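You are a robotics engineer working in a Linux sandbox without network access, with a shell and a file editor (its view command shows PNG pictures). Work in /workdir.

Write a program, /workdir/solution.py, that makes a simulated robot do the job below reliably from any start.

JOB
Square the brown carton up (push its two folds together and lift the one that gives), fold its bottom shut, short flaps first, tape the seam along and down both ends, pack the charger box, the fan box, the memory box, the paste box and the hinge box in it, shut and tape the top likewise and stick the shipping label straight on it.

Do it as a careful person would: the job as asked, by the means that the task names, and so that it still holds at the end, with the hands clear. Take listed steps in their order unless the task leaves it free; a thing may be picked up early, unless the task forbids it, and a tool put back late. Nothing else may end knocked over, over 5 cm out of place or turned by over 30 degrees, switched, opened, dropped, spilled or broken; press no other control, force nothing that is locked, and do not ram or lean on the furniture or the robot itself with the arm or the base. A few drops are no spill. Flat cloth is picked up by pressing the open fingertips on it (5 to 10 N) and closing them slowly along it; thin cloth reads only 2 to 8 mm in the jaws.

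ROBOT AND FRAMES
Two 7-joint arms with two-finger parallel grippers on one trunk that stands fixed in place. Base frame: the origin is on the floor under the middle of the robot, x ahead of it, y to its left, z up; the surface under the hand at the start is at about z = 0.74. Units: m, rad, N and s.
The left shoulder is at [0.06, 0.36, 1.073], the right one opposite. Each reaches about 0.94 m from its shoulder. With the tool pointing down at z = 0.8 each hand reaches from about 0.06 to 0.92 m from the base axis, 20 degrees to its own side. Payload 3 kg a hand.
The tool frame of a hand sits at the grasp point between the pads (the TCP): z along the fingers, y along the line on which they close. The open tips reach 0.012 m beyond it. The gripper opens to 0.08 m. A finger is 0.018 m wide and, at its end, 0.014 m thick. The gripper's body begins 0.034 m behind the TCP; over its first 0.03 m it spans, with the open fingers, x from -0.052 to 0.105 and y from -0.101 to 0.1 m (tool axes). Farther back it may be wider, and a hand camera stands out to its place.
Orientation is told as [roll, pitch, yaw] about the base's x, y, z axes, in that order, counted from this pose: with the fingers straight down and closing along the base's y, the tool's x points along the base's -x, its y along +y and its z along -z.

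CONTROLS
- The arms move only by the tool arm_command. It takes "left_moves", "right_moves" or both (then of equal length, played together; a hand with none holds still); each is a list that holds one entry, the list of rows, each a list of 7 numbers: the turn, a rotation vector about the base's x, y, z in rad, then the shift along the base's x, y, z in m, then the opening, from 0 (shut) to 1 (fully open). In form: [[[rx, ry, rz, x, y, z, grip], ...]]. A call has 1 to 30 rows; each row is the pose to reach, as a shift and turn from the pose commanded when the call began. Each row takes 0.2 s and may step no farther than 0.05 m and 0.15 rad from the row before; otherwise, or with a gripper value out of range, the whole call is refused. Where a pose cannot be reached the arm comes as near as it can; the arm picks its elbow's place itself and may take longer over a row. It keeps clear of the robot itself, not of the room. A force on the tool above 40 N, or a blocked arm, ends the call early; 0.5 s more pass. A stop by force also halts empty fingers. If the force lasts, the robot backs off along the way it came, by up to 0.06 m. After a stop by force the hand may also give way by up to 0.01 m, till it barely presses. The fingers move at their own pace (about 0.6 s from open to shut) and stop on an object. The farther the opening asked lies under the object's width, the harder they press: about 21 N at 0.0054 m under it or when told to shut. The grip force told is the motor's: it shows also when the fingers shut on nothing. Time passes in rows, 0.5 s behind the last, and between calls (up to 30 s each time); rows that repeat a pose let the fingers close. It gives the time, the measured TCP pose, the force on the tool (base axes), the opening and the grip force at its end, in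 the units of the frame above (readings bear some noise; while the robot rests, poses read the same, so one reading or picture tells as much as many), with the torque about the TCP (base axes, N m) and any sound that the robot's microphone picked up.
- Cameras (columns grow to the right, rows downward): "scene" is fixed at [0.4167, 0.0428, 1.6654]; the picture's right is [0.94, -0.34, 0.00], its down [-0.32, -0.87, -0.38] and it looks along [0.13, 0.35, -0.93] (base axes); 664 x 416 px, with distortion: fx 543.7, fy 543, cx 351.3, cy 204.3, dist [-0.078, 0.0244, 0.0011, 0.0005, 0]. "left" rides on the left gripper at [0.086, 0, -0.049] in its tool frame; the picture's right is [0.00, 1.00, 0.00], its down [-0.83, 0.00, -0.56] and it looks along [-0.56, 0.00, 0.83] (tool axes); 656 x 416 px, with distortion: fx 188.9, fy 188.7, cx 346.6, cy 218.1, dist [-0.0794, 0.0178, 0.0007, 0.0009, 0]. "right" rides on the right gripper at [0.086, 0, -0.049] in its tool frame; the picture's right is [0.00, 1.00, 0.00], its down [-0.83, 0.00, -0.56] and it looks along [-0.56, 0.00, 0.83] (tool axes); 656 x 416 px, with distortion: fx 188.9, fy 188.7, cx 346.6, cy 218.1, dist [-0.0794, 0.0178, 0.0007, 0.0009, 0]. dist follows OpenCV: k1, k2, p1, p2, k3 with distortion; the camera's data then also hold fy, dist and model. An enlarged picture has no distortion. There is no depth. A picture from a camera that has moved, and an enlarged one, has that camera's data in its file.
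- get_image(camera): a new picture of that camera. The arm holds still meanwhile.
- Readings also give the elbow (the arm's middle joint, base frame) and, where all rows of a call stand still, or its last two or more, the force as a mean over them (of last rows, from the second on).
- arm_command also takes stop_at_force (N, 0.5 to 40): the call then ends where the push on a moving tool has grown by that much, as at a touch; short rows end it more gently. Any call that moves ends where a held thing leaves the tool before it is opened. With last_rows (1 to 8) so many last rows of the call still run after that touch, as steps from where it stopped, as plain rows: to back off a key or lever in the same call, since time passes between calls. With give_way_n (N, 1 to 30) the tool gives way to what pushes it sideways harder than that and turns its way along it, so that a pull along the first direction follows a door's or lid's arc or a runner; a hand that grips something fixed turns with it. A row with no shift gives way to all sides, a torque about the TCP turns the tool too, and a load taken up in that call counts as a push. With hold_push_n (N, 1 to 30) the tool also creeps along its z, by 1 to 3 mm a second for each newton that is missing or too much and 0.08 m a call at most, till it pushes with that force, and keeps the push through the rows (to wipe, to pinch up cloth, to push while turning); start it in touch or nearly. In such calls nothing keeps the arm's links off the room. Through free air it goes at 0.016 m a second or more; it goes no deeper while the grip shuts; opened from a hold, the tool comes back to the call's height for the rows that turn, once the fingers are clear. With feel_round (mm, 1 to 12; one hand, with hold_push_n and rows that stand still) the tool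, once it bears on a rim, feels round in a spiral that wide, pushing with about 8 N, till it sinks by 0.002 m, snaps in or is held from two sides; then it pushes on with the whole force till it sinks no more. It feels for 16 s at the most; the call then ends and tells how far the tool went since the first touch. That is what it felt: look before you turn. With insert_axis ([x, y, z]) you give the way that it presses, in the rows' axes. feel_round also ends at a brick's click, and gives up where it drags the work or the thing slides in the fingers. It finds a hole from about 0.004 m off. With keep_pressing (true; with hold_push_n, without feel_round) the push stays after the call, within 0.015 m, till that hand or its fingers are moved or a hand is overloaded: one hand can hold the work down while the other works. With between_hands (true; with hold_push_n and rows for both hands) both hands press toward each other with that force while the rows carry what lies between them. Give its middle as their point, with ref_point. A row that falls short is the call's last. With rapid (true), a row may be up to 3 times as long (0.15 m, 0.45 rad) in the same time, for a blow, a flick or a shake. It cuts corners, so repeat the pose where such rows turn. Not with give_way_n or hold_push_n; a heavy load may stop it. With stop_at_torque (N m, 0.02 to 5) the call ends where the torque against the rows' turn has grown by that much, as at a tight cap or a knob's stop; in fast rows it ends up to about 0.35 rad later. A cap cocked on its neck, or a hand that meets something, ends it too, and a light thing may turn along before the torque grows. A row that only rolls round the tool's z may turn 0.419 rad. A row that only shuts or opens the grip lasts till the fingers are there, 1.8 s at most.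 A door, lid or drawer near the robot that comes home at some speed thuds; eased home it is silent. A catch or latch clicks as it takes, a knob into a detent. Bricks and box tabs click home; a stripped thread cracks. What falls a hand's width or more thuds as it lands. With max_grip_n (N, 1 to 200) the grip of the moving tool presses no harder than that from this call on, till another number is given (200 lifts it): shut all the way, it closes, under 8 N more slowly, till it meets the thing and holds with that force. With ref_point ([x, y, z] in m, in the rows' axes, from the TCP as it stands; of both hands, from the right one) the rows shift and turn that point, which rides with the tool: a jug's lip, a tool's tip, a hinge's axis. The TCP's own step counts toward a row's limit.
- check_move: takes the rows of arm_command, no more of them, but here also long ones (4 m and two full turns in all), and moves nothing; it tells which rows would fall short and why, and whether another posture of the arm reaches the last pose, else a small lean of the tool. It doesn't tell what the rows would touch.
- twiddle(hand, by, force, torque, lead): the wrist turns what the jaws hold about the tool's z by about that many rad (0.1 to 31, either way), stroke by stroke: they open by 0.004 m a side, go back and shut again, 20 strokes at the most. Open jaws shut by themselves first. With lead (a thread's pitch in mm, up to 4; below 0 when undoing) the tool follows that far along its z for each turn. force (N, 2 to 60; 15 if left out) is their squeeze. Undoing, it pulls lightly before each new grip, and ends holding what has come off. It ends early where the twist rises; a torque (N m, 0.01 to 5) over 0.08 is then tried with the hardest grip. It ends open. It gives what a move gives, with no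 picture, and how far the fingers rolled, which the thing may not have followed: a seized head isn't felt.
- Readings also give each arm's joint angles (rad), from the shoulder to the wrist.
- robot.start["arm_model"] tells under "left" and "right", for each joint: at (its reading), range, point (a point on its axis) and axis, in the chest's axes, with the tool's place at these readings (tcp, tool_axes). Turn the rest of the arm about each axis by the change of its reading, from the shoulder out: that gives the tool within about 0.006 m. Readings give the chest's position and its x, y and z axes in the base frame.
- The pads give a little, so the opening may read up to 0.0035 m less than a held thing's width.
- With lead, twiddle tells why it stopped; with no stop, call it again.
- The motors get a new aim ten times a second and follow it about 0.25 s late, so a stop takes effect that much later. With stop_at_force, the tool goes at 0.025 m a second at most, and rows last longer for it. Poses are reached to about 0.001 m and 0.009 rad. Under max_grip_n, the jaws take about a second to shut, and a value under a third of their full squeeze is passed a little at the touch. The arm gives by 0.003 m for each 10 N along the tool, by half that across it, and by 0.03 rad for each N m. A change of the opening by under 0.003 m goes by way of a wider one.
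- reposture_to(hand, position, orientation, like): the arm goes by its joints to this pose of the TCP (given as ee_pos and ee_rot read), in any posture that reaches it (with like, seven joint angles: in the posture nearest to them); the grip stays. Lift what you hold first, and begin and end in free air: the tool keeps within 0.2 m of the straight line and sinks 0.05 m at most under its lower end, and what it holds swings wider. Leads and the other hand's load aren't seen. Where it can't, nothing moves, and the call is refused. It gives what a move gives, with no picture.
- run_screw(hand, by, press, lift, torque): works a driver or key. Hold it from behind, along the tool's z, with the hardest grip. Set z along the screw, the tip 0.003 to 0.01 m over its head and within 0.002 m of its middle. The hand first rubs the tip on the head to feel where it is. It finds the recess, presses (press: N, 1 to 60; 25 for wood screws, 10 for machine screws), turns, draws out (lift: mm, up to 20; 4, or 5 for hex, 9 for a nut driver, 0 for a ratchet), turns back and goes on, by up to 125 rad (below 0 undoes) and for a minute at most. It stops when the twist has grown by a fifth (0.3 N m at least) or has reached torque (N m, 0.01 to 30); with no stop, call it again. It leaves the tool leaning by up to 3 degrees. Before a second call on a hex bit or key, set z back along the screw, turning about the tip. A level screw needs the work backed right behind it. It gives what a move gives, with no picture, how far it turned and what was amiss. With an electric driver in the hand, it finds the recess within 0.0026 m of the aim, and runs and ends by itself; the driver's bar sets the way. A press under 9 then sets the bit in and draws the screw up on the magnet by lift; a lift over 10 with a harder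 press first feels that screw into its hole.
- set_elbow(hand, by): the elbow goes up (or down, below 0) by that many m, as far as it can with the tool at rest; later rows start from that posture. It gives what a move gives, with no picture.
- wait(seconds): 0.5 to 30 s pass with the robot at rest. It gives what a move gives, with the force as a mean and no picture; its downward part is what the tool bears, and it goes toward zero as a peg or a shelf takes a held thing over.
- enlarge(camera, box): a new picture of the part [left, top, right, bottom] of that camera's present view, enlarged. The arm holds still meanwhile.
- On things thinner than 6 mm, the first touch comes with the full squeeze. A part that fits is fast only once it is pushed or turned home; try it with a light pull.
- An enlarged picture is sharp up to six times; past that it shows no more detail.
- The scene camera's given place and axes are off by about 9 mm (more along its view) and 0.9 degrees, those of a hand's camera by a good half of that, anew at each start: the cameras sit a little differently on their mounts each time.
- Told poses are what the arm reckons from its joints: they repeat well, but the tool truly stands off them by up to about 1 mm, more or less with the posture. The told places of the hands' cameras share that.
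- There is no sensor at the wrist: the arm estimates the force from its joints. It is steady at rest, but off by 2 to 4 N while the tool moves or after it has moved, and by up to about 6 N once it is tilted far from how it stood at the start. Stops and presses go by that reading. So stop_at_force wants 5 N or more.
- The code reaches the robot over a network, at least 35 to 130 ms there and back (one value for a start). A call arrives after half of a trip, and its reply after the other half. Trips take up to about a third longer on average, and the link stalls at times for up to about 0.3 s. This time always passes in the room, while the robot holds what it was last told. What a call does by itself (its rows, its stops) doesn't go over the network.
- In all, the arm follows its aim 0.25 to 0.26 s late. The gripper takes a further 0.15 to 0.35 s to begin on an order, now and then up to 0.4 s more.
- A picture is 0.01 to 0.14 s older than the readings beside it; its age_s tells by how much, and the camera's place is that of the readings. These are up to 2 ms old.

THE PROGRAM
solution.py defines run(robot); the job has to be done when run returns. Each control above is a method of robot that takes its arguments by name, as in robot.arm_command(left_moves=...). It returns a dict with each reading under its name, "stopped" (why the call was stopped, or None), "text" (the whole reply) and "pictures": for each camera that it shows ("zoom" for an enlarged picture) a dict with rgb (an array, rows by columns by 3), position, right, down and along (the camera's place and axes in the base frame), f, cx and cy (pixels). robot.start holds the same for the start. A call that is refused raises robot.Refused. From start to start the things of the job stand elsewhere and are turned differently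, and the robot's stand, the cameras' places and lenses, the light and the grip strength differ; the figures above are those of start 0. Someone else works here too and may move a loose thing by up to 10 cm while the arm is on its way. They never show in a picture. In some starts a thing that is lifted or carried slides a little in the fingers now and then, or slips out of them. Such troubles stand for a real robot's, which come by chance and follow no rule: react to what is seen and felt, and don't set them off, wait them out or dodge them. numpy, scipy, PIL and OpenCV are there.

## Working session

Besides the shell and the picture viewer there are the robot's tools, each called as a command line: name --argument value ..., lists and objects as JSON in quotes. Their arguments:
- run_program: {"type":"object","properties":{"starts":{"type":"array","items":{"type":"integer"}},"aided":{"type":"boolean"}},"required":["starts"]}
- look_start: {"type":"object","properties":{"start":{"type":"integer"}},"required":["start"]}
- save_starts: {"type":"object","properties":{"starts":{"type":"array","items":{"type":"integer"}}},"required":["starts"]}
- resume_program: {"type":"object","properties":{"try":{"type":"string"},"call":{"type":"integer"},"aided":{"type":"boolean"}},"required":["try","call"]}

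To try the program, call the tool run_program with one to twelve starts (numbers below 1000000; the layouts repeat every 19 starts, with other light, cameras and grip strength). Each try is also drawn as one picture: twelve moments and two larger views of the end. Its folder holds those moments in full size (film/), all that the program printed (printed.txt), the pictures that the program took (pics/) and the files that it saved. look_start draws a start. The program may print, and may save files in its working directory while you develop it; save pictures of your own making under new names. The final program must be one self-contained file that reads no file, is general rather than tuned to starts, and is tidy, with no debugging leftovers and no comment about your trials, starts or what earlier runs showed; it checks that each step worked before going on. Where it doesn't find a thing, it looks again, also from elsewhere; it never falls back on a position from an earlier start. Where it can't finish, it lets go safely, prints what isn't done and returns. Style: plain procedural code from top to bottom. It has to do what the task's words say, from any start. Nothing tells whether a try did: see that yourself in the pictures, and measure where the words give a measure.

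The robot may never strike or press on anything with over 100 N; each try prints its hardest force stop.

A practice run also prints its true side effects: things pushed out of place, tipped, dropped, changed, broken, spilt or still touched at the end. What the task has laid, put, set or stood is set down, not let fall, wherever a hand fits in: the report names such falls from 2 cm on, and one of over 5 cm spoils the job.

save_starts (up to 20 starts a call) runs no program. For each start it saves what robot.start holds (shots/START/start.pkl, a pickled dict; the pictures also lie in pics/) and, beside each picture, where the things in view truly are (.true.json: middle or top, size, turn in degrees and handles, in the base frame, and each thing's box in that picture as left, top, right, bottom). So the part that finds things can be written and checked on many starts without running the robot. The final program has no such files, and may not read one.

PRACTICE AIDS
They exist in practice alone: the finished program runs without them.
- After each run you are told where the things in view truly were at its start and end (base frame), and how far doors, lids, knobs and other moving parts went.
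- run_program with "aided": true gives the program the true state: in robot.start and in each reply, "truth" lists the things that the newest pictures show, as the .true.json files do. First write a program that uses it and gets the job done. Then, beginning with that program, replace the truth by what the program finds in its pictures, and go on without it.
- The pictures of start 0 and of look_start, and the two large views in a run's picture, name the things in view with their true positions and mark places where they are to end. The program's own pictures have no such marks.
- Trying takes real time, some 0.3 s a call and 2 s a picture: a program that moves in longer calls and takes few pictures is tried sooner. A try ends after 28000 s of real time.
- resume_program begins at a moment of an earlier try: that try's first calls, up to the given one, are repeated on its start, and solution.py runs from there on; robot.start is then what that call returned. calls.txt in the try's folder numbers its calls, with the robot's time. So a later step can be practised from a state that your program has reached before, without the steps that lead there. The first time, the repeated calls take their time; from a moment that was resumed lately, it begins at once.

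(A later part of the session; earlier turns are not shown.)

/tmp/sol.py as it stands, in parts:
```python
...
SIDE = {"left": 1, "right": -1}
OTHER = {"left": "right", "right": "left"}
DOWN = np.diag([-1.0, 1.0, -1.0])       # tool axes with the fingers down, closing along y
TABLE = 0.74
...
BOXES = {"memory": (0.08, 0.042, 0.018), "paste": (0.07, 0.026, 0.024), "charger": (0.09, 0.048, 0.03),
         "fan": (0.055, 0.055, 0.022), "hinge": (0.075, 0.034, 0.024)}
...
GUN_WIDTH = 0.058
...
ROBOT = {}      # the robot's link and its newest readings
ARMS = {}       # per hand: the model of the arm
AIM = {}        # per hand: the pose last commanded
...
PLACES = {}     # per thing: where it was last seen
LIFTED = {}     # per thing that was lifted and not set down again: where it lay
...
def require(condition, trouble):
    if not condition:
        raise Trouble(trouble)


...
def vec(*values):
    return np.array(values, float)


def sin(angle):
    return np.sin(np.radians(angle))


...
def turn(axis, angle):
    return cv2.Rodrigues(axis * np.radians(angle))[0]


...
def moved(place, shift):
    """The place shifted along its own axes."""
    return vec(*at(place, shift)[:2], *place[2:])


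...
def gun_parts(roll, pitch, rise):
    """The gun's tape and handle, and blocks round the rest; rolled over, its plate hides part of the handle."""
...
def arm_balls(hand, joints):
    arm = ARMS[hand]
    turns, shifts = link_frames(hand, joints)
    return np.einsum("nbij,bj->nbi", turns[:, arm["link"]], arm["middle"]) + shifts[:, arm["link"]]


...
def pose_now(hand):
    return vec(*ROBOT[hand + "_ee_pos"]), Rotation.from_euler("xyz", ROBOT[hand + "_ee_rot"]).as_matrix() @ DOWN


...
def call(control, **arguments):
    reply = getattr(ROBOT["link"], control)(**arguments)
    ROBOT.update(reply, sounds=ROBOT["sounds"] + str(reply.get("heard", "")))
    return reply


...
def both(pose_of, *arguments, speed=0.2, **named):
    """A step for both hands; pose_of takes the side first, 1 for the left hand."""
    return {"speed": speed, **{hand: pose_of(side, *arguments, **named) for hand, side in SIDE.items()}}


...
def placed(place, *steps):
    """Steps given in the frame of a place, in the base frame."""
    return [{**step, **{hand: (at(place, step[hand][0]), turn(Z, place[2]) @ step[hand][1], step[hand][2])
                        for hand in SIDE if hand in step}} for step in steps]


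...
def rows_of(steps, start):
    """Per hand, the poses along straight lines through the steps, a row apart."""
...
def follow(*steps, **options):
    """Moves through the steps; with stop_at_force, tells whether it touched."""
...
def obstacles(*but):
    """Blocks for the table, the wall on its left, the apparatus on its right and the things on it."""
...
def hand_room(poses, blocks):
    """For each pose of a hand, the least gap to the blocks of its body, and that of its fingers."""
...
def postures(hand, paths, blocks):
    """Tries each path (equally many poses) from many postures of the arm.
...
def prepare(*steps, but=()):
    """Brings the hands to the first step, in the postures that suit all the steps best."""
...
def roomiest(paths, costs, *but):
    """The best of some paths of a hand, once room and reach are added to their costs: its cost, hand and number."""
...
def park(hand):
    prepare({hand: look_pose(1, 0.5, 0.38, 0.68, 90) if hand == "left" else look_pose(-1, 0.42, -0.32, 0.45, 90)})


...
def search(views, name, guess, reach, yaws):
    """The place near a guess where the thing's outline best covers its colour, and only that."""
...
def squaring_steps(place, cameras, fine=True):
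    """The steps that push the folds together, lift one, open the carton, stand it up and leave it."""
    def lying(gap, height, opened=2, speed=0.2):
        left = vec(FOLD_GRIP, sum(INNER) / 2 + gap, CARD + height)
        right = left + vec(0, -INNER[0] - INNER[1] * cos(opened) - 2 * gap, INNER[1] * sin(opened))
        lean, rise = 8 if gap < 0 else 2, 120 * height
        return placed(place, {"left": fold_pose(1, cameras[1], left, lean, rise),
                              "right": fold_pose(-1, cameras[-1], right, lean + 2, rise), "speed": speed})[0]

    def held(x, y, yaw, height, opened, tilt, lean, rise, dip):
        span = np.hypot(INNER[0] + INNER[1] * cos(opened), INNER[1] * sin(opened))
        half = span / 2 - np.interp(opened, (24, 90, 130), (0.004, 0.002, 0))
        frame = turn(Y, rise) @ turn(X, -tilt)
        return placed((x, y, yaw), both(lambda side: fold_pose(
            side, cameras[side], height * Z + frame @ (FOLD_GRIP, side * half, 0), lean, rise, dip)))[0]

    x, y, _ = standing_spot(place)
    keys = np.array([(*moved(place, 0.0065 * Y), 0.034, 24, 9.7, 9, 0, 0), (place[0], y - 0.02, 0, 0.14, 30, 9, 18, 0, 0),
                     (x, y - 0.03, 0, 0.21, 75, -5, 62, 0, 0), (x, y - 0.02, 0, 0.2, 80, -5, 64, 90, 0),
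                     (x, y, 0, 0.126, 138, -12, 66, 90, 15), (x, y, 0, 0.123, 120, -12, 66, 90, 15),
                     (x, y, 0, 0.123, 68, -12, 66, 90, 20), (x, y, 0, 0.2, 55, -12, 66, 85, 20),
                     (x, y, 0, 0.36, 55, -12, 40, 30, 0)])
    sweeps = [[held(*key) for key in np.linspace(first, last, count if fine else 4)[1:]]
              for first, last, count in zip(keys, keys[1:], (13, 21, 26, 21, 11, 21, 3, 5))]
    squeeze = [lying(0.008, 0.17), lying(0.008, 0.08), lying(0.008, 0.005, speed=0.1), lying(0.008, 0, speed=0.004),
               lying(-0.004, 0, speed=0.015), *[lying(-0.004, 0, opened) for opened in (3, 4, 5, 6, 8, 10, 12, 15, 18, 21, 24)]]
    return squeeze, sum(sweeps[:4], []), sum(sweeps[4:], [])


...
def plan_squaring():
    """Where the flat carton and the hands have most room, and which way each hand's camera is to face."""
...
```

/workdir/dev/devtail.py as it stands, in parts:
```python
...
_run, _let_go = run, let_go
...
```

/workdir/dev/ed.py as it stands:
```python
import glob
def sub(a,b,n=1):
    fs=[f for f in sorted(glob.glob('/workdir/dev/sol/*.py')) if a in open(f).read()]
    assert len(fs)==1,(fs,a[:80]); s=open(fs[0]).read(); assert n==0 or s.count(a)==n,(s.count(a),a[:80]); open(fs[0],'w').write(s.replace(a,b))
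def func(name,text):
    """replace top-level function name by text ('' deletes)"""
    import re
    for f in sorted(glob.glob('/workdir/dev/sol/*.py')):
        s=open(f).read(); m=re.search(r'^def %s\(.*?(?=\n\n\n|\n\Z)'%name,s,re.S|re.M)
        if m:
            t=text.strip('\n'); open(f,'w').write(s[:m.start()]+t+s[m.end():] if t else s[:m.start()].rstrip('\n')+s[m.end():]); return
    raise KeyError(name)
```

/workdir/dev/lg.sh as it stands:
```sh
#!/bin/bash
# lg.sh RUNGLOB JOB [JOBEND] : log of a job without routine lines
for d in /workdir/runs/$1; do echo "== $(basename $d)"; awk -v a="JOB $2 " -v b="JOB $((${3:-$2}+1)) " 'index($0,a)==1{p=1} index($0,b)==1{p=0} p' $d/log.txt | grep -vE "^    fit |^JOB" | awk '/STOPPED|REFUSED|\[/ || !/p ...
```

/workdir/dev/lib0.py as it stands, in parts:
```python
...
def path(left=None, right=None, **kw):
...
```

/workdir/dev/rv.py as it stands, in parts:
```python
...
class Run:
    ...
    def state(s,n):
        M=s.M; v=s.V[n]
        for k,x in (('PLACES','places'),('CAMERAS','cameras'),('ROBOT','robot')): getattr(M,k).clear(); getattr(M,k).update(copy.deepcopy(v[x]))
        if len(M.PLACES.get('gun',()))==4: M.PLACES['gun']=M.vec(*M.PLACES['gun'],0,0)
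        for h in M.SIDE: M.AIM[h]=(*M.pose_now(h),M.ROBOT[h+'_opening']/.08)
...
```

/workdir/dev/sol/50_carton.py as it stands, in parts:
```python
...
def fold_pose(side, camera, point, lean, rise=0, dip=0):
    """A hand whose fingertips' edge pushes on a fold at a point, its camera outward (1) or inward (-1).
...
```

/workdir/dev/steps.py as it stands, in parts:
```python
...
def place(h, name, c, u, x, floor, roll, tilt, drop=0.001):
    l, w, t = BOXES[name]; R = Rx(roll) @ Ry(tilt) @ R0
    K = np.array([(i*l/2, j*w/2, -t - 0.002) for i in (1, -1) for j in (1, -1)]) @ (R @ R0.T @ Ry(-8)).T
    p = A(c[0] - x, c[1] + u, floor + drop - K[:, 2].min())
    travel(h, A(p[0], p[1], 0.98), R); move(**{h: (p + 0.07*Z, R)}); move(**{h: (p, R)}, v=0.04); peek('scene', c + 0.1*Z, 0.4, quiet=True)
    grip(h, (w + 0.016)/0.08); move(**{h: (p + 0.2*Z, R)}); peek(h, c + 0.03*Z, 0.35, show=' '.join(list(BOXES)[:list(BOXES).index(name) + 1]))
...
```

```bash
cd /workdir/dev; python3 - <<'EOF'
from ed import *
sub('''    keys = np.array([(*moved(place, 0.0065 * Y), 0.034, 24, 9.7, 9, 0, 0), (place[0], y - 0.02, 0, 0.14, 30, 9, 18, 0, 0),
                     (x, y - 0.03, 0, 0.21, 75, -5, 62, 0, 0), (x, y - 0.02, 0, 0.2, 80, -5, 64, 90, 0),''',
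'''    keys = np.array([(*moved(place, 0.0065 * Y), 0.034, 24, 9.7, 9, 0, 0),
                     (max(place[0], 0.41), y - 0.02, 0, 0.14, 30, 9, 18, 0, 0),
                     (max(x, 0.39), y - 0.03, 0, 0.21, 75, -5, 62, 0, 0), (x, y - 0.02, 0, 0.2, 80, -5, 64, 90, 0),''')
EOF
cd ..; cat > /tmp/a.py <<'EOF'
import sys; sys.path.insert(0,'/workdir/dev')
from rv import *
from multiprocessing import Pool
def one(pat):
  R=Run(pat); M=R.M; R.state(min(n for n,v in R.V.items() if 'draw_flat' in v['where'])); globals().update({k:v for k,v in M.__dict__.items() if not k.startswith('__')})
  if len(PLACES['gun'])==3: PLACES['gun']=vec(*PLACES['gun'],0,0,0)
  a=ARMS['left']; own=(a['link']>0)&(a['link']<7); goal,cams=plan_squaring(); out=[f'{pat} {goal} {cams}']
  for d in ((0,0,0),(-.008,0,3),(0,.008,3)):
    sq,sw,lv=squaring_steps(goal+d,cams); steps=[*sq,*sw,*lv]; o=''
    for h in SIDE:
      poses=rows_of([dict(s,speed=.2) for s in steps],{**AIM,**steps[0]})[h]; path=poses[:-1:2]+poses[-1:]
      (c,),(t,)=postures(h,[path],obstacles('flat')); i=c.argmin(); r=hand_room(poses,obstacles('flat'))[0]
      B=arm_balls(h,t[i]); m=np.minimum(t[i]-a['range'][:,0],a['range'][:,1]-t[i])
      o+=' | %.2f %s'%(c[i],t[i][0][:4].round(1))+' margin %.3f q%d row %d room %.0f@%d'%(m.min(),m.min(0).argmin()+1,m.min(1).argmin(),r.min()*1000,r.argmin())
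    out.append(o)
  return '\n'.join(out)
with Pool(2) as P: print('\n'.join(P.map(one,['059_start62','056_start43','050_start24','059_start50'])))
EOF
python3 /tmp/a.py
```

```text
059_start62 [  0.33    0.092 -12.   ] {1: -1, -1: 1}
 | 2.31 [ 0.8 -0.4 -0.6  2.8] margin 0.078 q4 row 2 room 9@123 | 0.67 [ 0.8 -0.3  0.   2.8] margin 0.143 q4 row 2 room 13@6
 | 4.52 [ 0.7 -0.4 -0.6  2.8] margin 0.021 q4 row 2 room 9@123 | 0.60 [ 1.  -0.3 -0.3  2.8] margin 0.144 q4 row 1 room 14@6
 | 3.68 [ 0.7 -0.4 -0.6  2.8] margin 0.040 q4 row 2 room 9@123 | 0.37 [ 1.  -0.3 -0.3  2.8] margin 0.180 q4 row 1 room 17@6
056_start43 [  0.335   0.1   -12.   ] {1: -1, -1: 1}
 | 1.98 [ 0.7 -0.3 -0.6  2.8] margin 0.089 q4 row 2 room 4@125 | 0.38 [ 1.1 -0.3 -0.3  2.8] margin 0.168 q4 row 1 room 16@6
 | 4.04 [ 0.7 -0.4 -0.6  2.8] margin 0.032 q4 row 2 room 4@125 | 0.36 [ 1.  -0.3 -0.3  2.8] margin 0.173 q4 row 1 room 16@6
 | 3.22 [ 0.7 -0.4 -0.6  2.8] margin 0.052 q4 row 2 room 4@125 | 0.37 [ 0.8 -0.3 -0.   2.7] margin 0.187 q4 row 9 room 20@6
050_start24 [  0.33    0.137 -12.   ] {1: -1, -1: 1}
 | 3.00 [ 0.6 -0.4 -0.6  2.8] margin 0.056 q4 row 2 room 7@125 | 0.36 [ 0.8 -0.2  0.1  2.7] margin 0.220 q4 row 9 room 33@7
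 | 6.10 [ 2.1  0.9 -1.9  2.8] margin 0.117 q4 row 2 room 7@125 | 0.37 [ 0.8 -0.2  0.   2.7] margin 0.217 q4 row 9 room 27@7
 | 4.39 [ 0.6 -0.4 -0.6  2.8] margin 0.021 q4 row 2 room 7@125 | 0.36 [ 0.8 -0.2  0.   2.7] margin 0.247 q4 row 8 room 19@7
059_start50 [  0.35    0.133 -12.   ] {1: -1, -1: 1}
 | 1.21 [ 0.7 -0.3 -0.6  2.7] margin 0.120 q4 row 2 room 9@124 | 0.36 [ 0.8 -0.2  0.   2.7] margin 0.242 q4 row 8 room 41@125
 | 2.79 [ 0.6 -0.4 -0.6  2.8] margin 0.063 q4 row 2 room 9@124 | 0.37 [ 0.8 -0.2  0.   2.7] margin 0.239 q4 row 8 room 41@125
 | 2.04 [ 0.6 -0.3 -0.6  2.8] margin 0.085 q4 row 2 room 9@124 | 0.36 [ 0.8 -0.2  0.   2.6] margin 0.270 q4 row 10 room 41@125
```

```bash
cd /workdir; cat > /tmp/c.py <<'EOF'
import sys; sys.path.insert(0,'/workdir/dev')
from rv import *
import inspect
R=Run('059_start62'); M=R.M; R.state(max(n for n in R.V if n<33)); globals().update({k:v for k,v in M.__dict__.items() if not k.startswith('__')})
a=ARMS['left']; own=(a['link']>0)&(a['link']<7); src=inspect.getsource(M.squaring_steps)
for name,subs in (('base',[]),('lean6',[('else 2,','else 6,')]),('rise200',[('120 * height','min(250*height,20)')])):
  s=src
  for x,y in subs: assert x in s; s=s.replace(x,y)
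  exec(s)
  for p in ((.322,.137,-9),(.36,.155,2.5)):
    sq,sw,lv=squaring_steps(vec(*p),{1:-1,-1:1}); steps=[*sq,*sw,*lv]
    poses=rows_of([dict(s,speed=.2) for s in steps],{**AIM,**steps[0]})['left']; path=poses
    (c,),(t,)=postures('left',[path],obstacles('flat'))
    for i in np.argsort(c)[:2]:
        m=np.minimum(t[i]-a['range'][:,0],a['range'][:,1]-t[i])
        print(name,p,'%.2f'%c[i],t[i][0].round(1),(m[:12,3]*100).round(), t[i][5].round(1),t[i][8].round(1))
print([round(p[0][2]-TABLE,3) for p in poses[:12]])
EOF
python3 /tmp/c.py
```

```text
base (0.322, 0.137, -9) 6.13 [ 2.1  0.9 -1.9  2.8  0.7  1.3  0.9] [25. 19. 14. 12. 12. 17. 18. 18. 18. 18. 18. 18.] [ 1.6  0.6 -1.   2.9  1.7  0.6  0.3] [ 1.5  0.6 -1.   2.9  1.7  0.6  0.2]
base (0.322, 0.137, -9) 6.41 [ 0.6 -0.5 -0.6  2.8 -0.3  1.1  1.7] [19. 13.  7.  3.  0. 17. 21. 20. 20. 20. 20. 20.] [ 0.5  0.3 -0.1  2.9  1.5  0.1  0.3] [ 0.4  0.3 -0.1  2.8  1.6  0.2  0.2]
base (0.36, 0.155, 2.5) 7.77 [ 2.   0.9 -2.   2.8  0.8  1.3  1. ] [24. 18. 13. 11. 11. 16. 17. 17. 17. 17. 17. 17.] [ 1.5  0.6 -1.   2.9  1.7  0.6  0.5] [ 1.5  0.6 -1.   2.9  1.8  0.6  0.4]
base (0.36, 0.155, 2.5) 33.50 [ 0.5 -0.5 -0.6  2.9 -0.2  1.1  1.8] [18. 11.  6.  1.  0. 18. 21. 20. 20. 20. 20. 20.] [ 0.5  0.3 -0.2  2.9  1.6  0.1  0.4] [ 0.5  0.3 -0.2  2.8  1.7  0.2  0.2]
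lean6 (0.322, 0.137, -9) 4.42 [ 0.1 -0.4 -0.   2.8  0.1  1.   1.4] [19. 13.  7.  3.  2. 16. 20. 20. 20. 20. 20. 20.] [0.  0.3 0.3 2.9 1.4 0.  0.3] [-0.   0.3  0.3  2.8  1.6  0.   0.2]
lean6 (0.322, 0.137, -9) 4.45 [ 0.  -0.4  0.   2.8  0.1  1.   1.4] [19. 13.  7.  3.  2. 16. 20. 20. 20. 20. 20. 20.] [-0.1  0.3  0.3  2.9  1.4  0.   0.3] [-0.1  0.3  0.4  2.8  1.5  0.   0.2]
lean6 (0.36, 0.155, 2.5) 4.83 [-0.1 -0.4  0.   2.9  0.1  1.   1.5] [17. 11.  5.  1.  1. 18. 22. 22. 22. 22. 22. 22.] [-0.1  0.3  0.3  2.9  1.5  0.   0.3] [-0.1  0.3  0.3  2.8  1.7  0.   0.1]
lean6 (0.36, 0.155, 2.5) 4.83 [ 0.1 -0.4 -0.1  2.9  0.1  1.   1.5] [17. 11.  5.  1.  1. 18. 21. 21. 21. 21. 21. 21.] [0.2 0.3 0.1 2.9 1.6 0.1 0.3] [0.2 0.3 0.1 2.8 1.7 0.1 0.2]
rise200 (0.322, 0.137, -9) 3.42 [ 0.6 -0.5 -0.6  2.8 -0.3  1.1  1.7] [19. 17. 15. 15.  8.  5. 15. 21. 20. 20. 20. 20.] [ 0.7  0.1 -0.5  3.   0.5  0.2  1.2] [0.1 0.3 0.2 2.8 1.6 0.1 0.2]
rise200 (0.322, 0.137, -9) 3.47 [ 0.6 -0.4 -0.5  2.8 -0.2  1.1  1.7] [19. 17. 15. 15.  8.  4. 15. 22. 20. 20. 20. 20.] [ 0.7  0.1 -0.5  3.   0.4  0.2  1.2] [0.  0.3 0.3 2.8 1.6 0.1 0.2]
rise200 (0.36, 0.155, 2.5) 3.65 [ 0.5 -0.5 -0.6  2.9 -0.2  1.   1.8] [18. 15. 14. 14.  7.  4. 16. 22. 21. 21. 21. 21.] [ 0.7  0.1 -0.5  3.   0.5  0.2  1.2] [0.2 0.3 0.  2.8 1.7 0.1 0.2]
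rise200 (0.36, 0.155, 2.5) 3.70 [ 0.5 -0.5 -0.5  2.9 -0.2  1.   1.8] [17. 15. 14. 14.  7.  4. 16. 22. 21. 21. 21. 21.] [ 0.6  0.1 -0.5  3.   0.5  0.2  1.2] [0.1 0.3 0.1 2.8 1.7 0.1 0.2]
[np.float64(0.185), np.float64(0.155), np.float64(0.125), np.float64(0.095), np.float64(0.07), np.float64(0.045), np.float64(0.02), np.float64(0.015), np.float64(0.014), np.float64(0.014), np.float64(0.014), np.float64(0.014)]
```

```bash
cd /workdir/dev; python3 - <<'EOF'
from ed import *
sub('120 * height','20 * (height > 0.01)')
EOF
cd ..; python3 /tmp/a.py; sed -n 98,125p dev/devtail.py | cut -c1-220; cat dev/build.py
```

```text
059_start62 [  0.33    0.132 -12.   ] {1: -1, -1: 1}
 | 1.05 [ 0.7 -0.4 -0.6  2.8] margin 0.122 q4 row 13 room 9@124 | 0.38 [ 0.8 -0.2  0.1  2.7] margin 0.221 q4 row 10 room 34@8
 | 5.64 [ 2.1  0.9 -1.9  2.8] margin 0.139 q7 row 38 room 9@124 | 0.36 [ 0.8 -0.2  0.1  2.7] margin 0.217 q4 row 10 room 28@8
 | 5.62 [ 2.1  0.9 -1.9  2.8] margin 0.139 q7 row 38 room 9@124 | 0.36 [ 0.8 -0.2  0.1  2.7] margin 0.231 q4 row 65 room 20@8
056_start43 [  0.335   0.14  -12.   ] {1: -1, -1: 1}
 | 0.97 [ 0.6 -0.4 -0.6  2.8] margin 0.125 q4 row 14 room 4@126 | 0.37 [ 0.8 -0.2  0.1  2.7] margin 0.244 q4 row 10 room 29@8
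 | 5.81 [ 2.1  0.9 -1.9  2.8] margin 0.127 q7 row 38 room 4@126 | 0.36 [ 0.8 -0.2  0.1  2.7] margin 0.241 q4 row 10 room 22@8
 | 2.01 [ 0.6 -0.4 -0.6  2.8] margin 0.114 q4 row 13 room 4@126 | 0.35 [ 0.8 -0.2  0.1  2.7] margin 0.257 q4 row 65 room 15@8
050_start24 [  0.33    0.137 -12.   ] {1: -1, -1: 1}
 | 1.08 [ 0.6 -0.4 -0.6  2.8] margin 0.121 q4 row 13 room 7@126 | 0.37 [ 0.7 -0.2  0.2  2.7] margin 0.224 q4 row 9 room 33@8
 | 5.65 [ 2.1  0.9 -1.9  2.8] margin 0.138 q7 row 38 room 7@126 | 0.37 [ 0.7 -0.2  0.2  2.7] margin 0.218 q4 row 9 room 27@8
 | 5.63 [ 2.1  0.9 -1.9  2.8] margin 0.137 q7 row 38 room 7@126 | 0.37 [ 0.7 -0.2  0.2  2.7] margin 0.240 q4 row 65 room 19@8
059_start50 [  0.35    0.133 -12.   ] {1: -1, -1: 1}
 | 0.95 [ 0.7 -0.3 -0.6  2.7] margin 0.127 q7 row 65 room 9@125 | 0.39 [ 0.7 -0.2  0.1  2.7] margin 0.251 q4 row 10 room 41@126
 | 1.03 [ 0.6 -0.4 -0.6  2.8] margin 0.123 q4 row 14 room 9@125 | 0.38 [ 0.7 -0.2  0.1  2.7] margin 0.248 q4 row 10 room 41@126
 | 0.97 [ 0.7 -0.4 -0.6  2.8] margin 0.127 q4 row 14 room 9@125 | 0.38 [ 0.7 -0.2  0.1  2.6] margin 0.275 q4 row 11 room 41@126
_succeeds = succeeds
def _job(title, f, *a):
    _D['job'] += 1; j = _D['job']
    if j < _OPT['first']: return True
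    if j == _OPT['first'] and _STATE:
        s = _pk.loads(_b64.b64decode(_STATE)); _D['n'] = s['n']
        for k in ('PLACES', 'CAMERAS', 'AIM', 'ROBOT', 'LIFTED', 'TAPED'): globals()[k].update(s.get(k, {}))
        if len(PLACES.get('gun', ())) == 4: PLACES['gun'] = vec(*PLACES['gun'], 0, 0)
        if '_patch' in globals(): _patch()
    _D['states'][j] = _copy.deepcopy({'n': _D['n'], 'PLACES': PLACES, 'CAMERAS': CAMERAS, 'AIM': AIM, 'LIFTED': LIFTED, 'TAPED': TAPED, 'ROBOT': {k: v for k, v in ROBOT.items() if k not in ('link', 'pictures', 'truth', '
    if j > _OPT['last']: raise _Stop
    _log('JOB', j, f.__name__, a, 'at call', _D['n']); ok = _succeeds(title, f, *a)
    if _OPT.get('snap'): ROBOT['link'].get_image(camera='scene'); _log('    END', j, _flaps())
    return ok
succeeds = _job
_run, _let_go = run, let_go
def let_go():
    _log('TROUBLE', '<'.join(f.name for f in _tb.extract_tb(_sys.exc_info()[2])[:1:-1]), str(_sys.exc_info()[1])[:150]); ROBOT['link'].get_image(camera='scene'); [ROBOT['link'].get_image(camera=h) for h in SIDE]; _let_go
def run(robot):
    p = _Proxy(robot)
    _D['now'] = robot.start
    if _STATE: p.start = _pk.loads(_b64.b64decode(_STATE))['start']
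    _D['start'] = {k: v for k, v in p.start.items() if k not in ('pictures', 'truth', 'text')}
    _D['scene'] = _D['start']['scene'] = p.start.get('scene') or {k: np.array(v) for k, v in p.start['pictures']['scene'].items() if k != 'rgb'}
    try: _run(p); _log('RETURNED job', _D['job'])
    except _Stop: _log('STOPPED AS ASKED')
    except Exception: _log('CRASH', _tb.format_exc()[-1200:])
    finally: _save()
"""build.py final | build.py [last=N] [snap=1] [resume=RUNDIR:JOB] [extra=file]"""
import sys,glob,pickle,base64,py_compile
src=''.join(open(f).read() for f in sorted(glob.glob('/workdir/dev/sol/*.py')))
if 'final' not in sys.argv:
    o=dict(a.split('=') for a in sys.argv[1:]); opt={'first':0,'last':int(o.get('last',99)),'snap':int(o.get('snap',1)),'png':int(o.get('png',0))}; state=''
    opt.update(peek=o.get('peek','').split(','),rows=int(o.get('rows',30)),size=float(o.get('size',.55)))
    if 'resume' in o:
        d,j=o['resume'].split(':'); d=glob.glob('/workdir/runs/'+d)[0]; D=pickle.load(open(d+'/dev.pkl','rb')); s=dict(D['states'][int(j)],start=D['start']); opt['first']=int(j)
        import json,numpy as np
        s['start'].setdefault('scene',{k:np.array(v) for k,v in json.load(open(d+'/pics/000_scene.json')).items()}) if 'scene' not in s['start'] else 0
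        state=base64.b64encode(pickle.dumps(s)).decode(); print('resume',d,'call',s['n'],'t',s['ROBOT']['time_s'],open(d+'/calls.txt').read().splitlines()[s['n']-2:s['n']+1])
    src+='\n_OPT = %r\n_STATE = %r\n'%(opt,state)+(open(o['extra']).read() if 'extra' in o else '')+open('/workdir/dev/devtail.py').read()
open('/workdir/solution.py','w').write(src); py_compile.compile('/workdir/solution.py',doraise=True); print(len(src.splitlines()),'lines')
```

```bash
cd /workdir; grep -H " rp " runs/05[569]_*/log.txt | python3 -c "
import sys,re,collections
C=collections.Counter()
for l in sys.stdin:
    m=re.search(r'runs/(\S+)/log.txt:.* rp (\S+) (\w) q\((\S+)\)',l); q=[float(x) for x in m[4].split(',')]
    if abs(q[2])>1.25: C[m[2].split(':')[0],m[3],round(abs(q[2])*2)/2]+=1
print(sorted(C.items()))"
```

```text
[(('prepare', 'l', 1.5), 39), (('prepare', 'l', 2.0), 27), (('prepare', 'r', 1.5), 6)]
```

```bash
cd /workdir; grep -H " rp " runs/05[569]_*/log.txt | python3 -c "
import sys,re,collections
C=collections.Counter()
for l in sys.stdin:
    m=re.search(r'runs/(\S+)/log.txt:.* rp (\S+) (\w) q\((\S+)\)',l); q=[float(x) for x in m[4].split(',')]
    if abs(q[2])>1.25: C[m[2].split('<')[1].split(':')[0],m[3],round(abs(q[2])*2)/2]+=1
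print(sorted(C.items()))"
```

```text
[(('draw_flat', 'l', 1.5), 5), (('look', 'l', 1.5), 4), (('press_label', 'l', 1.5), 1), (('stand_up', 'l', 1.5), 7), (('stand_up', 'l', 2.0), 7), (('stick_label', 'l', 1.5), 11), (('stick_label', 'l', 2.0), 7), (('take_gun', 'r', 1.5), 6), (('take_label', 'l', 1.5), 11), (('take_label', 'l', 2.0), 13)]
```

```bash
cd /workdir/dev; grep -n "def lying" -A6 /tmp/sol_055/50_carton.py; python3 - <<'EOF'
from ed import *
sub('''        lean, rise = 8 if gap < 0 else 2, 20 * (height > 0.01)
        return placed(place, {"left": fold_pose(1, cameras[1], left, lean, rise),
                              "right": fold_pose(-1, cameras[-1], right, lean + 2, rise), "speed": speed})[0]''',
'''        leans = {side: (3 if gap > 0 and camera > 0 else 9) - side for side, camera in cameras.items()}
        return placed(place, both(lambda side: fold_pose(
            side, cameras[side], left if side > 0 else right, leans[side], 20 * (height > 0.01)), speed=speed))[0]''')
EOF
cd ..; python3 /tmp/a.py
```

```text
17:    def lying(gap, height, opened=2, speed=0.2):
18-        left = vec(FOLD_GRIP, sum(INNER) / 2 + gap, CARD + height)
19-        right = left + vec(0, -INNER[0] - INNER[1] * cos(opened) - 2 * gap, INNER[1] * sin(opened))
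20-        return placed(place, {"left": fold_pose(1, cameras[1], left, 8), "right": fold_pose(-1, cameras[-1], right, 10),
21-                              "speed": speed})[0]
22-
23-    def held(x, y, yaw, height, opened, tilt, lean, rise, dip):
059_start62 [  0.33    0.132 -12.   ] {1: -1, -1: 1}
 | 1.00 [ 0.  -0.3  0.   2.8] margin 0.122 q4 row 13 room 9@124 | 0.38 [ 0.8 -0.2  0.1  2.7] margin 0.221 q4 row 10 room 34@8
 | 1.72 [ 0.  -0.4  0.   2.8] margin 0.091 q4 row 2 room 9@124 | 0.36 [ 0.8 -0.2  0.1  2.7] margin 0.217 q4 row 10 room 28@8
 | 1.25 [-0.  -0.4  0.   2.8] margin 0.110 q4 row 13 room 9@124 | 0.36 [ 0.8 -0.2  0.1  2.7] margin 0.231 q4 row 65 room 20@8
056_start43 [  0.335   0.14  -12.   ] {1: -1, -1: 1}
 | 0.92 [ 0.  -0.3  0.   2.8] margin 0.126 q4 row 13 room 4@126 | 0.37 [ 0.8 -0.2  0.1  2.7] margin 0.244 q4 row 10 room 29@8
 | 1.33 [-0.  -0.4  0.   2.8] margin 0.107 q4 row 2 room 4@126 | 0.36 [ 0.8 -0.2  0.1  2.7] margin 0.241 q4 row 10 room 22@8
 | 1.16 [-0.  -0.3  0.   2.8] margin 0.114 q4 row 13 room 1@7 | 0.35 [ 0.8 -0.2  0.1  2.7] margin 0.257 q4 row 65 room 15@8
050_start24 [  0.33    0.137 -12.   ] {1: -1, -1: 1}
 | 1.03 [ 0.  -0.3  0.   2.8] margin 0.121 q4 row 13 room 7@126 | 0.37 [ 0.7 -0.2  0.2  2.7] margin 0.224 q4 row 9 room 33@8
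 | 1.74 [ 0.  -0.4  0.   2.8] margin 0.091 q4 row 2 room 7@126 | 0.37 [ 0.7 -0.2  0.2  2.7] margin 0.218 q4 row 9 room 27@8
 | 1.28 [-0.  -0.4  0.   2.8] margin 0.109 q4 row 13 room 7@126 | 0.37 [ 0.7 -0.2  0.2  2.7] margin 0.240 q4 row 65 room 19@8
059_start50 [  0.35    0.133 -12.   ] {1: -1, -1: 1}
 | 0.95 [ 0.1 -0.3 -0.1  2.7] margin 0.125 q7 row 65 room 9@125 | 0.39 [ 0.7 -0.2  0.1  2.7] margin 0.251 q4 row 10 room 41@126
 | 0.97 [ 0.1 -0.3 -0.   2.8] margin 0.124 q4 row 13 room 9@125 | 0.38 [ 0.7 -0.2  0.1  2.7] margin 0.248 q4 row 10 room 41@126
 | 0.95 [ 0.1 -0.3 -0.1  2.8] margin 0.125 q7 row 65 room 6@7 | 0.38 [ 0.7 -0.2  0.1  2.6] margin 0.275 q4 row 11 room 41@126
```

```bash
cd /workdir; cat > dev/x_mid.py <<'EOF'
def _patch():
    LIFTED['gun'] = PLACES['gun']; _D['n'] = 434
    call('wait', seconds=1)
    for h in SIDE: AIM[h] = (*pose_now(h), ROBOT[h + '_opening'] / .08)
    _let_go()
EOF
python3 dev/build.py resume=059_start50:11 extra=dev/x_mid.py; sed -n 430,436p runs/059_start50/calls.txt
```

```text
resume /workdir/runs/059_start50 call 365 t 843.0 ['364 843.0 s arm_command', '365 843.1 s get_image', '366 845.2 s reposture_to']
1853 lines
430 980.6 s arm_command
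431 983.6 s arm_command
432 983.7 s get_image
433 983.8 s get_image
434 983.9 s get_image
435 985.5 s wait
436 986.9 s arm_command
```

resume_program --try "059_start50" --call 434 --aided true

```text
start 50: the program ran to its end; ended at 1459 s after 207 calls; force stops 0; side effects: none; picture: runs/060_start50/film.png
truly, at the start (base frame, m): brown carton middle [0.43, 0.241, 0.742], turned -92.0 degrees; charger box middle [0.645, 0.482, 0.755], turned -15.0 degrees; brown carton inside top [0.39, 0.243, 0.818], turned -92.0 degrees; fan box middle [0.632, 0.368, 0.751], turned -165.0 degrees; memory box middle [0.61, 0.126, 0.749], turned 101.0 degrees; paste box middle [0.637, 0.253, 0.752], turned 35.0 degrees; hinge box middle [0.709, 0.04, 0.752], turned 34.0 degrees; shipping label middle [0.426, 0.458, 0.815], turned -84.0 degrees; red tape gun middle [0.502, -0.111, 0.769], turned 10.0 degrees; brown carton back top flap middle [0.508, 0.088, 0.751], turned to 0.0 degrees (shut 90.0, open 0.0); label feeder middle [0.452, 0.461, 0.777], turned -84.0 degrees; brown carton back wall middle [0.424, 0.091, 0.751], turned to 178.0 degrees (shut 90.0, open 0.0); brown carton front top flap middle [0.513, 0.238, 0.742], turned to 0.0 degrees (shut 90.0, open 0.0); brown carton right bottom flap middle [0.343, 0.059, 0.744], turned to -0.0 degrees (shut 90.0, open 0.0); brown carton back bottom flap middle [0.34, 0.095, 0.751], turned to 0.0 degrees (shut 90.0, open 0.0); brown carton left top flap middle [0.511, 0.273, 0.748], turned to 0.0 degrees (shut 90.0, open 0.0)
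truly, at the end (base frame, m): brown carton middle [0.468, 0.215, 0.787], turned 9.0 degrees; shipping label middle [0.472, 0.175, 0.835], turned -81.0 degrees; brown carton back top flap middle [0.487, 0.101, 0.833], turned to 90.3 degrees (shut 90.0, open 0.0); brown carton front top flap middle [0.474, 0.178, 0.833], turned to 90.3 degrees (shut 90.0, open 0.0); brown carton left top flap middle [0.408, 0.127, 0.829], turned to 90.0 degrees (shut 90.0, open 0.0); brown carton back wall middle [0.493, 0.064, 0.787], turned to 90.1 degrees (shut 90.0, open 0.0); label feeder middle [0.452, 0.461, 0.777], turned -83.0 degrees; red tape gun middle [0.503, -0.11, 0.769], turned 9.0 degrees; brown carton right top flap middle [0.553, 0.151, 0.829], turned to 90.0 degrees (shut 90.0, open 0.0); brown carton left wall middle [0.37, 0.121, 0.787], turned to 89.9 degrees (shut 90.0, open 0.0)
truly, parts that move: brown carton back top flap turns from 90 (shut) to 0 (open) degrees: 0 at the start, -81.2 to 90.3 on the way, 90.3 at the end; brown carton back wall turns from 90 (shut) to 0 (open) degrees: 178 at the start, 45 to 178 on the way, 90.1 at the end; brown carton front top flap turns from 90 (shut) to 0 (open) degrees: 0 at the start, -81.2 to 90.3 on the way, 90.3 at the end; brown carton right bottom flap turns from 90 (shut) to 0 (open) degrees: -0 at the start, -0 to 146.5 on the way, 89.7 at the end; brown carton back bottom flap turns from 90 (shut) to 0 (open) degrees: 0 at the start, -0.3 to 90.3 on the way, 90 at the end; brown carton left top flap turns from 90 (shut) to 0 (open) degrees: 0 at the start, -90.5 to 138.8 on the way, 90 at the end; brown carton left wall turns from 90 (shut) to 0 (open) degrees: 2 at the start, 2 to 135 on the way, 89.9 at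 the end; brown carton left bottom flap turns from 90 (shut) to 0 (open) degrees: 0 at the start, 0 to 148.1 on the way, 89.7 at the end
Trouble in taping the top: no hand reaches the gun.
The carton is packed, taped and labelled.
```

```bash
cd /workdir; W=170 N=150 dev/lg.sh '060_start50' 11 13 | grep -v " rp look\|fit gun q[0-9] \|let_go\|run_tape\|stick_on" | cut -c1-160 | (head -16; echo ...; tail -32)
```

```text
== 060_start50
    locate True gun (0.5108,-0.2056,-2.5,86.5,-5.4) ERR(0,-4) -2.5  
    roomiest tip_gun:9 2.1 right 17
#461 t1050 rp park:1<tip_gun:12 l q(-0.0,-0.2,-0.0,1.3,-0.0,2.0,-1.6) dq0.04
#463 t1053 rp tip_gun:13<return_gun:6 r q(0.3,-0.3,-0.0,2.5,-0.4,0.7,-2.1) dq0.04
#465 t1062 mv tip_gun:14 |r F(-1,0,-1) o0.0
#466 t1063 mv tip_gun:14 |r F(-1,0,-1) o0.0
    locate True gun (0.5044,-0.1382,22.8,87.6,-6.0) ERR(0,-2) -1.2  
    roomiest tip_gun:9 0.1 right 18
#487 t1118 rp park:1<tip_gun:12 l q(-0.0,-0.2,-0.0,1.3,0.0,2.0,-1.6) dq0.03
#489 t1121 rp tip_gun:13<return_gun:6 r q(0.3,-0.0,0.0,2.1,0.0,1.1,-2.8) dq0.03
#491 t1129 mv tip_gun:14 |r e(0,1,0) F(0,1,0) o0.0
#492 t1131 mv tip_gun:14 |r e(1,0,0) F(-2,0,-2) o0.0
    locate True gun (0.4719,-0.0810,47.7,90.0,-5.9) ERR(0,-1) -0.3  
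    roomiest tip_gun:9 0.1 right 15
#513 t1189 rp park:1<tip_gun:12 l q(-0.0,-0.1,-0.0,1.3,-0.0,2.0,-1.6) dq0.04
...
```

```bash
cd /workdir; cat dev/sol/70_label.py
```

```text
# ---------------------------------------------------------------- the label

def label_pose(point, pitch, swing, side, opening):
    """Jaws that lie in a plane pitched down along x, turned in it by swing, with their foremost corner at a point."""
    plane = turn(Y, pitch)
    reach = 0.009 * abs(sin(swing)) + TIP * cos(swing)
    return point - reach * plane[:, 0], plane @ turn(Z, swing) @ axes(X, side * Y), opening


def peel_path(pitch, swing, side):
    """Poses that take the label's overhanging end between the jaws, bend it up and lift it off the feeder."""
    bend = vec(-LABEL[0] / 6, 0, FEEDER[2])
    pinch = bend + 0.001 * Z - LABEL_GRIP * turn(Y, pitch)[:, 0]
    points = [(bend + (-0.044, 0, 0.13), 0.4), (bend + (-0.044, 0, 0.06), 0.4), (bend + (-0.044, 0, 0.004), 0.4),
              (bend - 0.019 * X, 0.4), (pinch, 0.4), (pinch, 0), (pinch + 0.18 * Z, 0)]
    return [placed(PLACES["label"], {"left": label_pose(point, pitch, swing, side, opening)})[0]["left"]
            for point, opening in points]


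def lay_path(swing, side):
    """Poses that set the label's free end on the carton, roll it down and slide the jaws off it."""
    end = LABEL_SPOT + (LABEL[0] / 2, 0, 0.0005)
    keys = ((0.1, 53, 40, 0, 0), (0.02, 53, 40, 0, 0), (0, 53, 40, 0, 0), (0, 40, 42, 0, 0), (0, 30, 50, 0, 0),
            (0, 20, 58, 0, 0), (0, 10, 65, 0, 0), (0, 3, 70, 0, 0), (0, 3, 70, 0.12, 0), (0, 3, 70, 0.12, 0),
            (0, 3, 70, 0.12, 0.03), (0.08, 3, 70, 0.12, 0.04))
    return [placed(PLACES["top"], {"left": label_pose(
        end + height * Z - LABEL[0] * 2 / 3 * turn(Y, slope)[:, 0] - (LABEL_GRIP + back) * turn(Y, pitch)[:, 0],
        pitch, swing, side, opening)})[0]["left"] for height, slope, pitch, opening, back in keys]


def plan_label():
    """The hand and the turn of it that suit both taking and laying the label best."""
    blocks = obstacles("label")
    turns = list(itertools.product(range(-20, 51, 10), (-1, 1)))
    plans = []
    for hand in SIDE:
        lay = postures(hand, [lay_path(*choice)[:8:2] for choice in turns], blocks)[0].min(1)
        for pitch in (30, 40, 50):
            paths = [peel_path(pitch, *choice) for choice in turns]
            peel = postures(hand, [path[::2] for path in paths], blocks)[0].min(1)
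            for (swing, side), path, cost in zip(turns, paths, lay + peel):
                cost += 8 * lack(hand_room(path, blocks)[0].min(), 0.015) + 0.01 * abs(swing) + 0.1 * abs(pitch - 40)
                cost += 8 * lack(hand_room(lay_path(swing, side), blocks)[0].min(), 0.01)
                plans.append((cost, hand, pitch, swing, side))
    require(min(plans)[0] < 25, "no hand reaches the label")
    return min(plans)[1:]


def take_label():
    """Peels the label off the feeder; gives the hand and how it is turned."""
    def on_feeder():
        return shows([take_view(hand)], "label", shape("label", PLACES["label"])) > 0.6

    for _ in range(TRIES):
        PLACES["feeder"] = PLACES["label"]
        hand, pitch, swing, side = plan_label()
        path = [{hand: pose, "speed": 0.08} for pose in peel_path(pitch, swing, side)]
        park(OTHER[hand])
        prepare(*path, but=["label"])
        if on_feeder():
            follow(*path[:5])
            set_grip(0, hand)
            follow(dict(path[-1], speed=0.04))
            if not on_feeder():
                return hand, swing, side
        find("label")
    raise Trouble("the label does not come off the feeder")


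def stick_label():
    views = find("top")
    if not locate("label", views + look(*LOOKS[1])):
        find("label")
    hand, swing, side = take_label()
    path = [{hand: pose, "speed": 0.03} for pose in lay_path(swing, side)]
    prepare(*path, but=["label"])
    follow(*path)
    PLACES["label"] = vec(*moved(PLACES["top"], LABEL_SPOT)[:3], LABEL_SPOT[2])


def press_label():
    carton = PLACES["top"]
    hand = min(SIDE, key=lambda hand: distance(AIM[hand][0], carton))
    presses = placed(carton, *[{hand: fingertip(LABEL_SPOT + (x, 0, height), Z, DOWN, 0.3), "speed": speed}
                               for x in (0.038, 0, -0.038) for height, speed in ((0.01, 0.1), (-0.003, 0.01), (0.012, 0.05))])
    above = {hand: shifted(presses[0][hand], 0.1 * Z)}
    park(OTHER[hand])
    prepare(above, *presses, but=["label"])
    follow(*presses, above)
    find("label")
    require(abs(wrap(PLACES["label"][2] - carton[2], 180)) < 5, "the label is not straight")
```

```bash
cd /workdir; grep -v " rp prepare.*look\|fit \|let_go\|run_tape\|stick_on\|mv prepare" runs/060_start50/log.txt | sed 's/prepare:[0-9]*<//' | cut -c1-150 | sed -n 16,80p
```

```text
    roomiest tip_gun:9 0.1 right 15
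#513 t1189 rp park:1<tip_gun:12 l q(-0.0,-0.1,-0.0,1.3,-0.0,2.0,-1.6) dq0.04
#515 t1191 rp tip_gun:13<return_gun:6 r q(0.5,0.0,0.0,2.1,0.0,1.1,-2.1) dq0.03
#517 t1199 mv tip_gun:14 |r e(1,-0,0) F(-1,-0,-0) o0.0
#518 t1201 mv tip_gun:14 |r e(-0,-0,0) F(-0,-0,-2) o0.0
    roomiest return_gun:12 20.0  0
TROUBLE require<return_gun no hand reaches the gun
    locate True gun (0.4256,-0.0425,54.5,-0.6,-0.2) ERR(-0,1) 0.5  (cpu 25.7)
    roomiest return_gun:12 0.2 right 0
#547 t1263 rp park:1<return_gun:15 l q(-0.0,-0.2,-0.0,1.3,-0.0,2.0,-1.6) dq0.03
#549 t1267 rp take_gun:3<return_gun:16 r q(0.6,-0.4,0.0,2.7,0.2,0.5,-0.5) dq0.02
#551 t1270 mv take_gun:4 |r e(1,-0,0) F(-2,-0,0) o47.6
#553 t1271 mv take_gun:6 |r e(1,1,-0) F(-2,0,0) o47.6
#554 t1273 mv take_gun:7 |r e(0,-0,0) F(-1,-1,3) o47.6
#555 t1275 mv take_gun:8 |r e(0,0,-0) F(1,2,1) o21.8
#556 t1276 mv take_gun:13 |r e(0,-0,-1) F(-2,1,-5) o21.8
#557 t1279 mv take_gun:13 |r e(1,-1,0) F(0,0,-5) o21.8
#558 t1281 rp lay_gun:5<return_gun:20 r q(0.3,-0.3,0.3,2.6,-0.1,0.5,0.4) dq0.01
#560 t1285 mv lay_gun:6 |r e(0,-0,1) F(-0,0,-5) o21.8
#561 t1290 mv lay_gun:7 |r e(0,-0,14) F(-2,-1,-2) o21.8 STOPPED stopped in row 22 (right hand): the force on the tool changed by as much as was asked;
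#562 t1292 mv lay_gun:9 |r e(-0,-0,-1) F(1,1,1) o47.8
#563 t1295 mv lay_gun:11 |r e(-1,-0,-1) F(-1,1,0) o47.8
    locate True top (0.4801,0.1383,9.4,0.3,80.8,79.7,53.3,53.6) ERR(1,-1) -0.6 (old) btf=53 bw=90 ftf=53 ltf=87 lw=90 rtf=89 rw=90 (cpu 0.5)
    locate True gun (0.5016,-0.1112,9.7,0.0,0.0,0.0) ERR(-1,-1) -0.3  (cpu 0.2)
#569 t1304 rp tape_shut:7 l q(0.4,-0.3,-0.0,2.6,0.0,0.8,-2.6) dq0.03
#571 t1308 rp take_gun:3<tape_shut:8 r q(0.5,-0.3,0.0,2.6,-0.2,0.5,0.5) dq0.03
#573 t1311 mv take_gun:4 |r e(1,0,0) F(-0,0,-1) o47.8
#575 t1313 mv take_gun:6 |r e(0,-0,-0) F(-0,1,-1) o47.8
#576 t1314 mv take_gun:7 |r e(0,-0,-0) F(-1,2,-1) o47.8
#577 t1316 mv take_gun:8 |r e(0,-0,0) F(-1,2,-0) o21.8
#578 t1317 mv take_gun:13 |r e(-0,-1,-0) F(-2,1,-4) o21.8
#579 t1320 mv take_gun:13 |r e(-0,0,0) F(0,1,-5) o21.8
#580 t1322 rp tape_shut:12 r q(0.6,-0.3,-0.1,2.6,-0.3,0.5,0.6) dq0.05
#587 t1338 mv feel_slide:5 |r e(0,-1,4) F(-0,-1,5) o21.8 [heard: rip]
#595 t1366 mv tape_shut:17 |l e(-1,-0,1) F(-0,-0,0) o59.9 |r e(0,-1,-0) F(-2,-2,-4) o21.8
#596 t1369 mv tape_shut:20 |r e(0,-1,-0) F(-1,1,-4) o21.8
#597 t1371 rp lay_gun:5<tape_shut:21 r q(0.6,-0.3,-0.0,2.6,-0.2,0.5,0.5) dq0.01
#599 t1375 mv lay_gun:6 |r e(-0,-0,1) F(-0,1,-4) o21.8
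#600 t1380 mv lay_gun:7 |r e(0,-0,15) F(-0,1,-2) o21.8 STOPPED stopped in row 21 (right hand): the force on the tool changed by as much as was asked; 
#601 t1382 mv lay_gun:9 |r e(-1,0,-1) F(1,1,0) o47.8
#602 t1386 mv lay_gun:11 |r e(-1,0,-2) F(-0,0,-1) o47.8
    locate True top (0.4816,0.1378,9.3,0.2,79.1,78.7,77.7,76.9) ERR(3,-1) -0.7 (old) bbf=90 btf=90 bw=90 ftf=90 ltf=90 lw=90 rtf=90 (cpu 0.6)
    shows top 0.18 (cpu 0.0)
    shows top 0.17 (cpu 0.0)
    END 11 bbf=90 btf=90 bw=90 ftf=90 ltf=90 lw=90 rtf=90
JOB 12 stick_label () at call 608
    locate True top (0.4814,0.1377,9.3,0.3,78.3,77.9,69.3,75.4) ERR(2,-1) -0.7 (old) btf=90 bw=90 ftf=90 ltf=90 lw=90 rtf=90 (cpu 0.7)
    locate True label (0.4280,0.4572,6.5) ERR(2,-1) 0.5  (cpu 0.3)
    plan_label ['right', 50, 20, -1] (cpu 1.8)
#617 t1407 rp park:1<take_label:9 l q(-0.0,-0.2,-0.0,1.3,0.0,2.0,-1.6) dq0.02
#619 t1410 rp take_label:10<stick_label:4 r q(1.3,0.9,-0.0,1.1,-0.8,0.6,0.0) dq0.01
    shows label 0.97 (cpu 0.0)
#622 t1415 mv take_label:12 |r e(0,0,0) F(-1,0,-1) o31.9
#623 t1417 mv take_label:13 |r e(0,0,0) F(-2,0,-1) o0.4
#624 t1422 mv take_label:14 |r e(0,-0,-0) F(-3,-2,0) o0.4
    shows label 0.08 (cpu 0.0)
#626 t1425 rp stick_label:6 r q(0.9,0.2,-0.0,2.0,-1.8,0.2,0.7) dq0.01
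#628 t1432 mv stick_label:7 |r e(1,-0,0) F(0,0,-1) o0.4
#629 t1438 mv stick_label:7 |r e(0,-0,0) F(-1,0,0) o8.7
    END 12 btf=90 bw=90 ftf=90 ltf=90 lw=90 rtf=90
JOB 13 press_label () at call 630
#632 t1441 rp press_label:7 r q(0.9,0.6,0.0,1.5,-0.0,1.0,0.7) dq0.01
#634 t1448 mv press_label:8 |r e(-0,0,-0) F(-2,2,-0) o23.7
#635 t1451 mv press_label:8 |r e(-0,0,0) F(-1,2,-0) o23.7
    locate True label (0.4731,0.1743,9.3) ERR(1,-1) 0.3  (cpu 0.1)
```

```bash
cd /workdir/dev; python3 - <<'EOF'
from ed import *
func('tip_gun','''
def tip_gun():
    """Takes a gun that stands on edge by its reel and tips it over onto its plate."""
    def tipping(tool, angle, back, opening):
        rolled = turn(X, -side * angle)
        return placed(place, {"left": (edge + rolled @ (top - edge + back * Z), rolled @ tool, opening)})[0]["left"]

    place = PLACES["gun"]
    side, tape = np.sign(sin(place[3])), gun_parts(*place[3:])[0]
    top, edge = vec(*tape.mean(0)[:2], tape[:, 2].max() - 0.018), side * GUN_WIDTH / 2 * Y
    keys = [*[(0, back, 1) for back in np.linspace(0.21, 0, 8)], *[(angle, 0, 0.65) for angle in (0, 0, 0, 17, 34, 50)],
            *[(50, back, 1) for back in (0, 0, 0, 0.04)], (30, 0.08, 1), (10, 0.14, 1), (0, 0.21, 1)]
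    ways = list(itertools.product((0, 180), (0, -20, 20)))
    paths = [[tipping(turn(Z, yaw) @ turn(Y, tilt) @ DOWN, *key) for key in keys] for yaw, tilt in ways]
    _, hand, best = roomiest(paths, [abs(tilt) / 10 for _, tilt in ways], "gun", *BOXES)
    require(hand, "no hand reaches the gun")
    steps = [{hand: pose, "speed": 0.05} for pose in paths[best]]
    park(OTHER[hand])
    prepare(*steps, but=["gun"])
    follow(*steps)
''')
EOF
cd ..; python3 dev/build.py resume=059_start50:11 last=11 extra=dev/x_mid.py
```

```text
resume /workdir/runs/059_start50 call 365 t 843.0 ['364 843.0 s arm_command', '365 843.1 s get_image', '366 845.2 s reposture_to']
1857 lines
```

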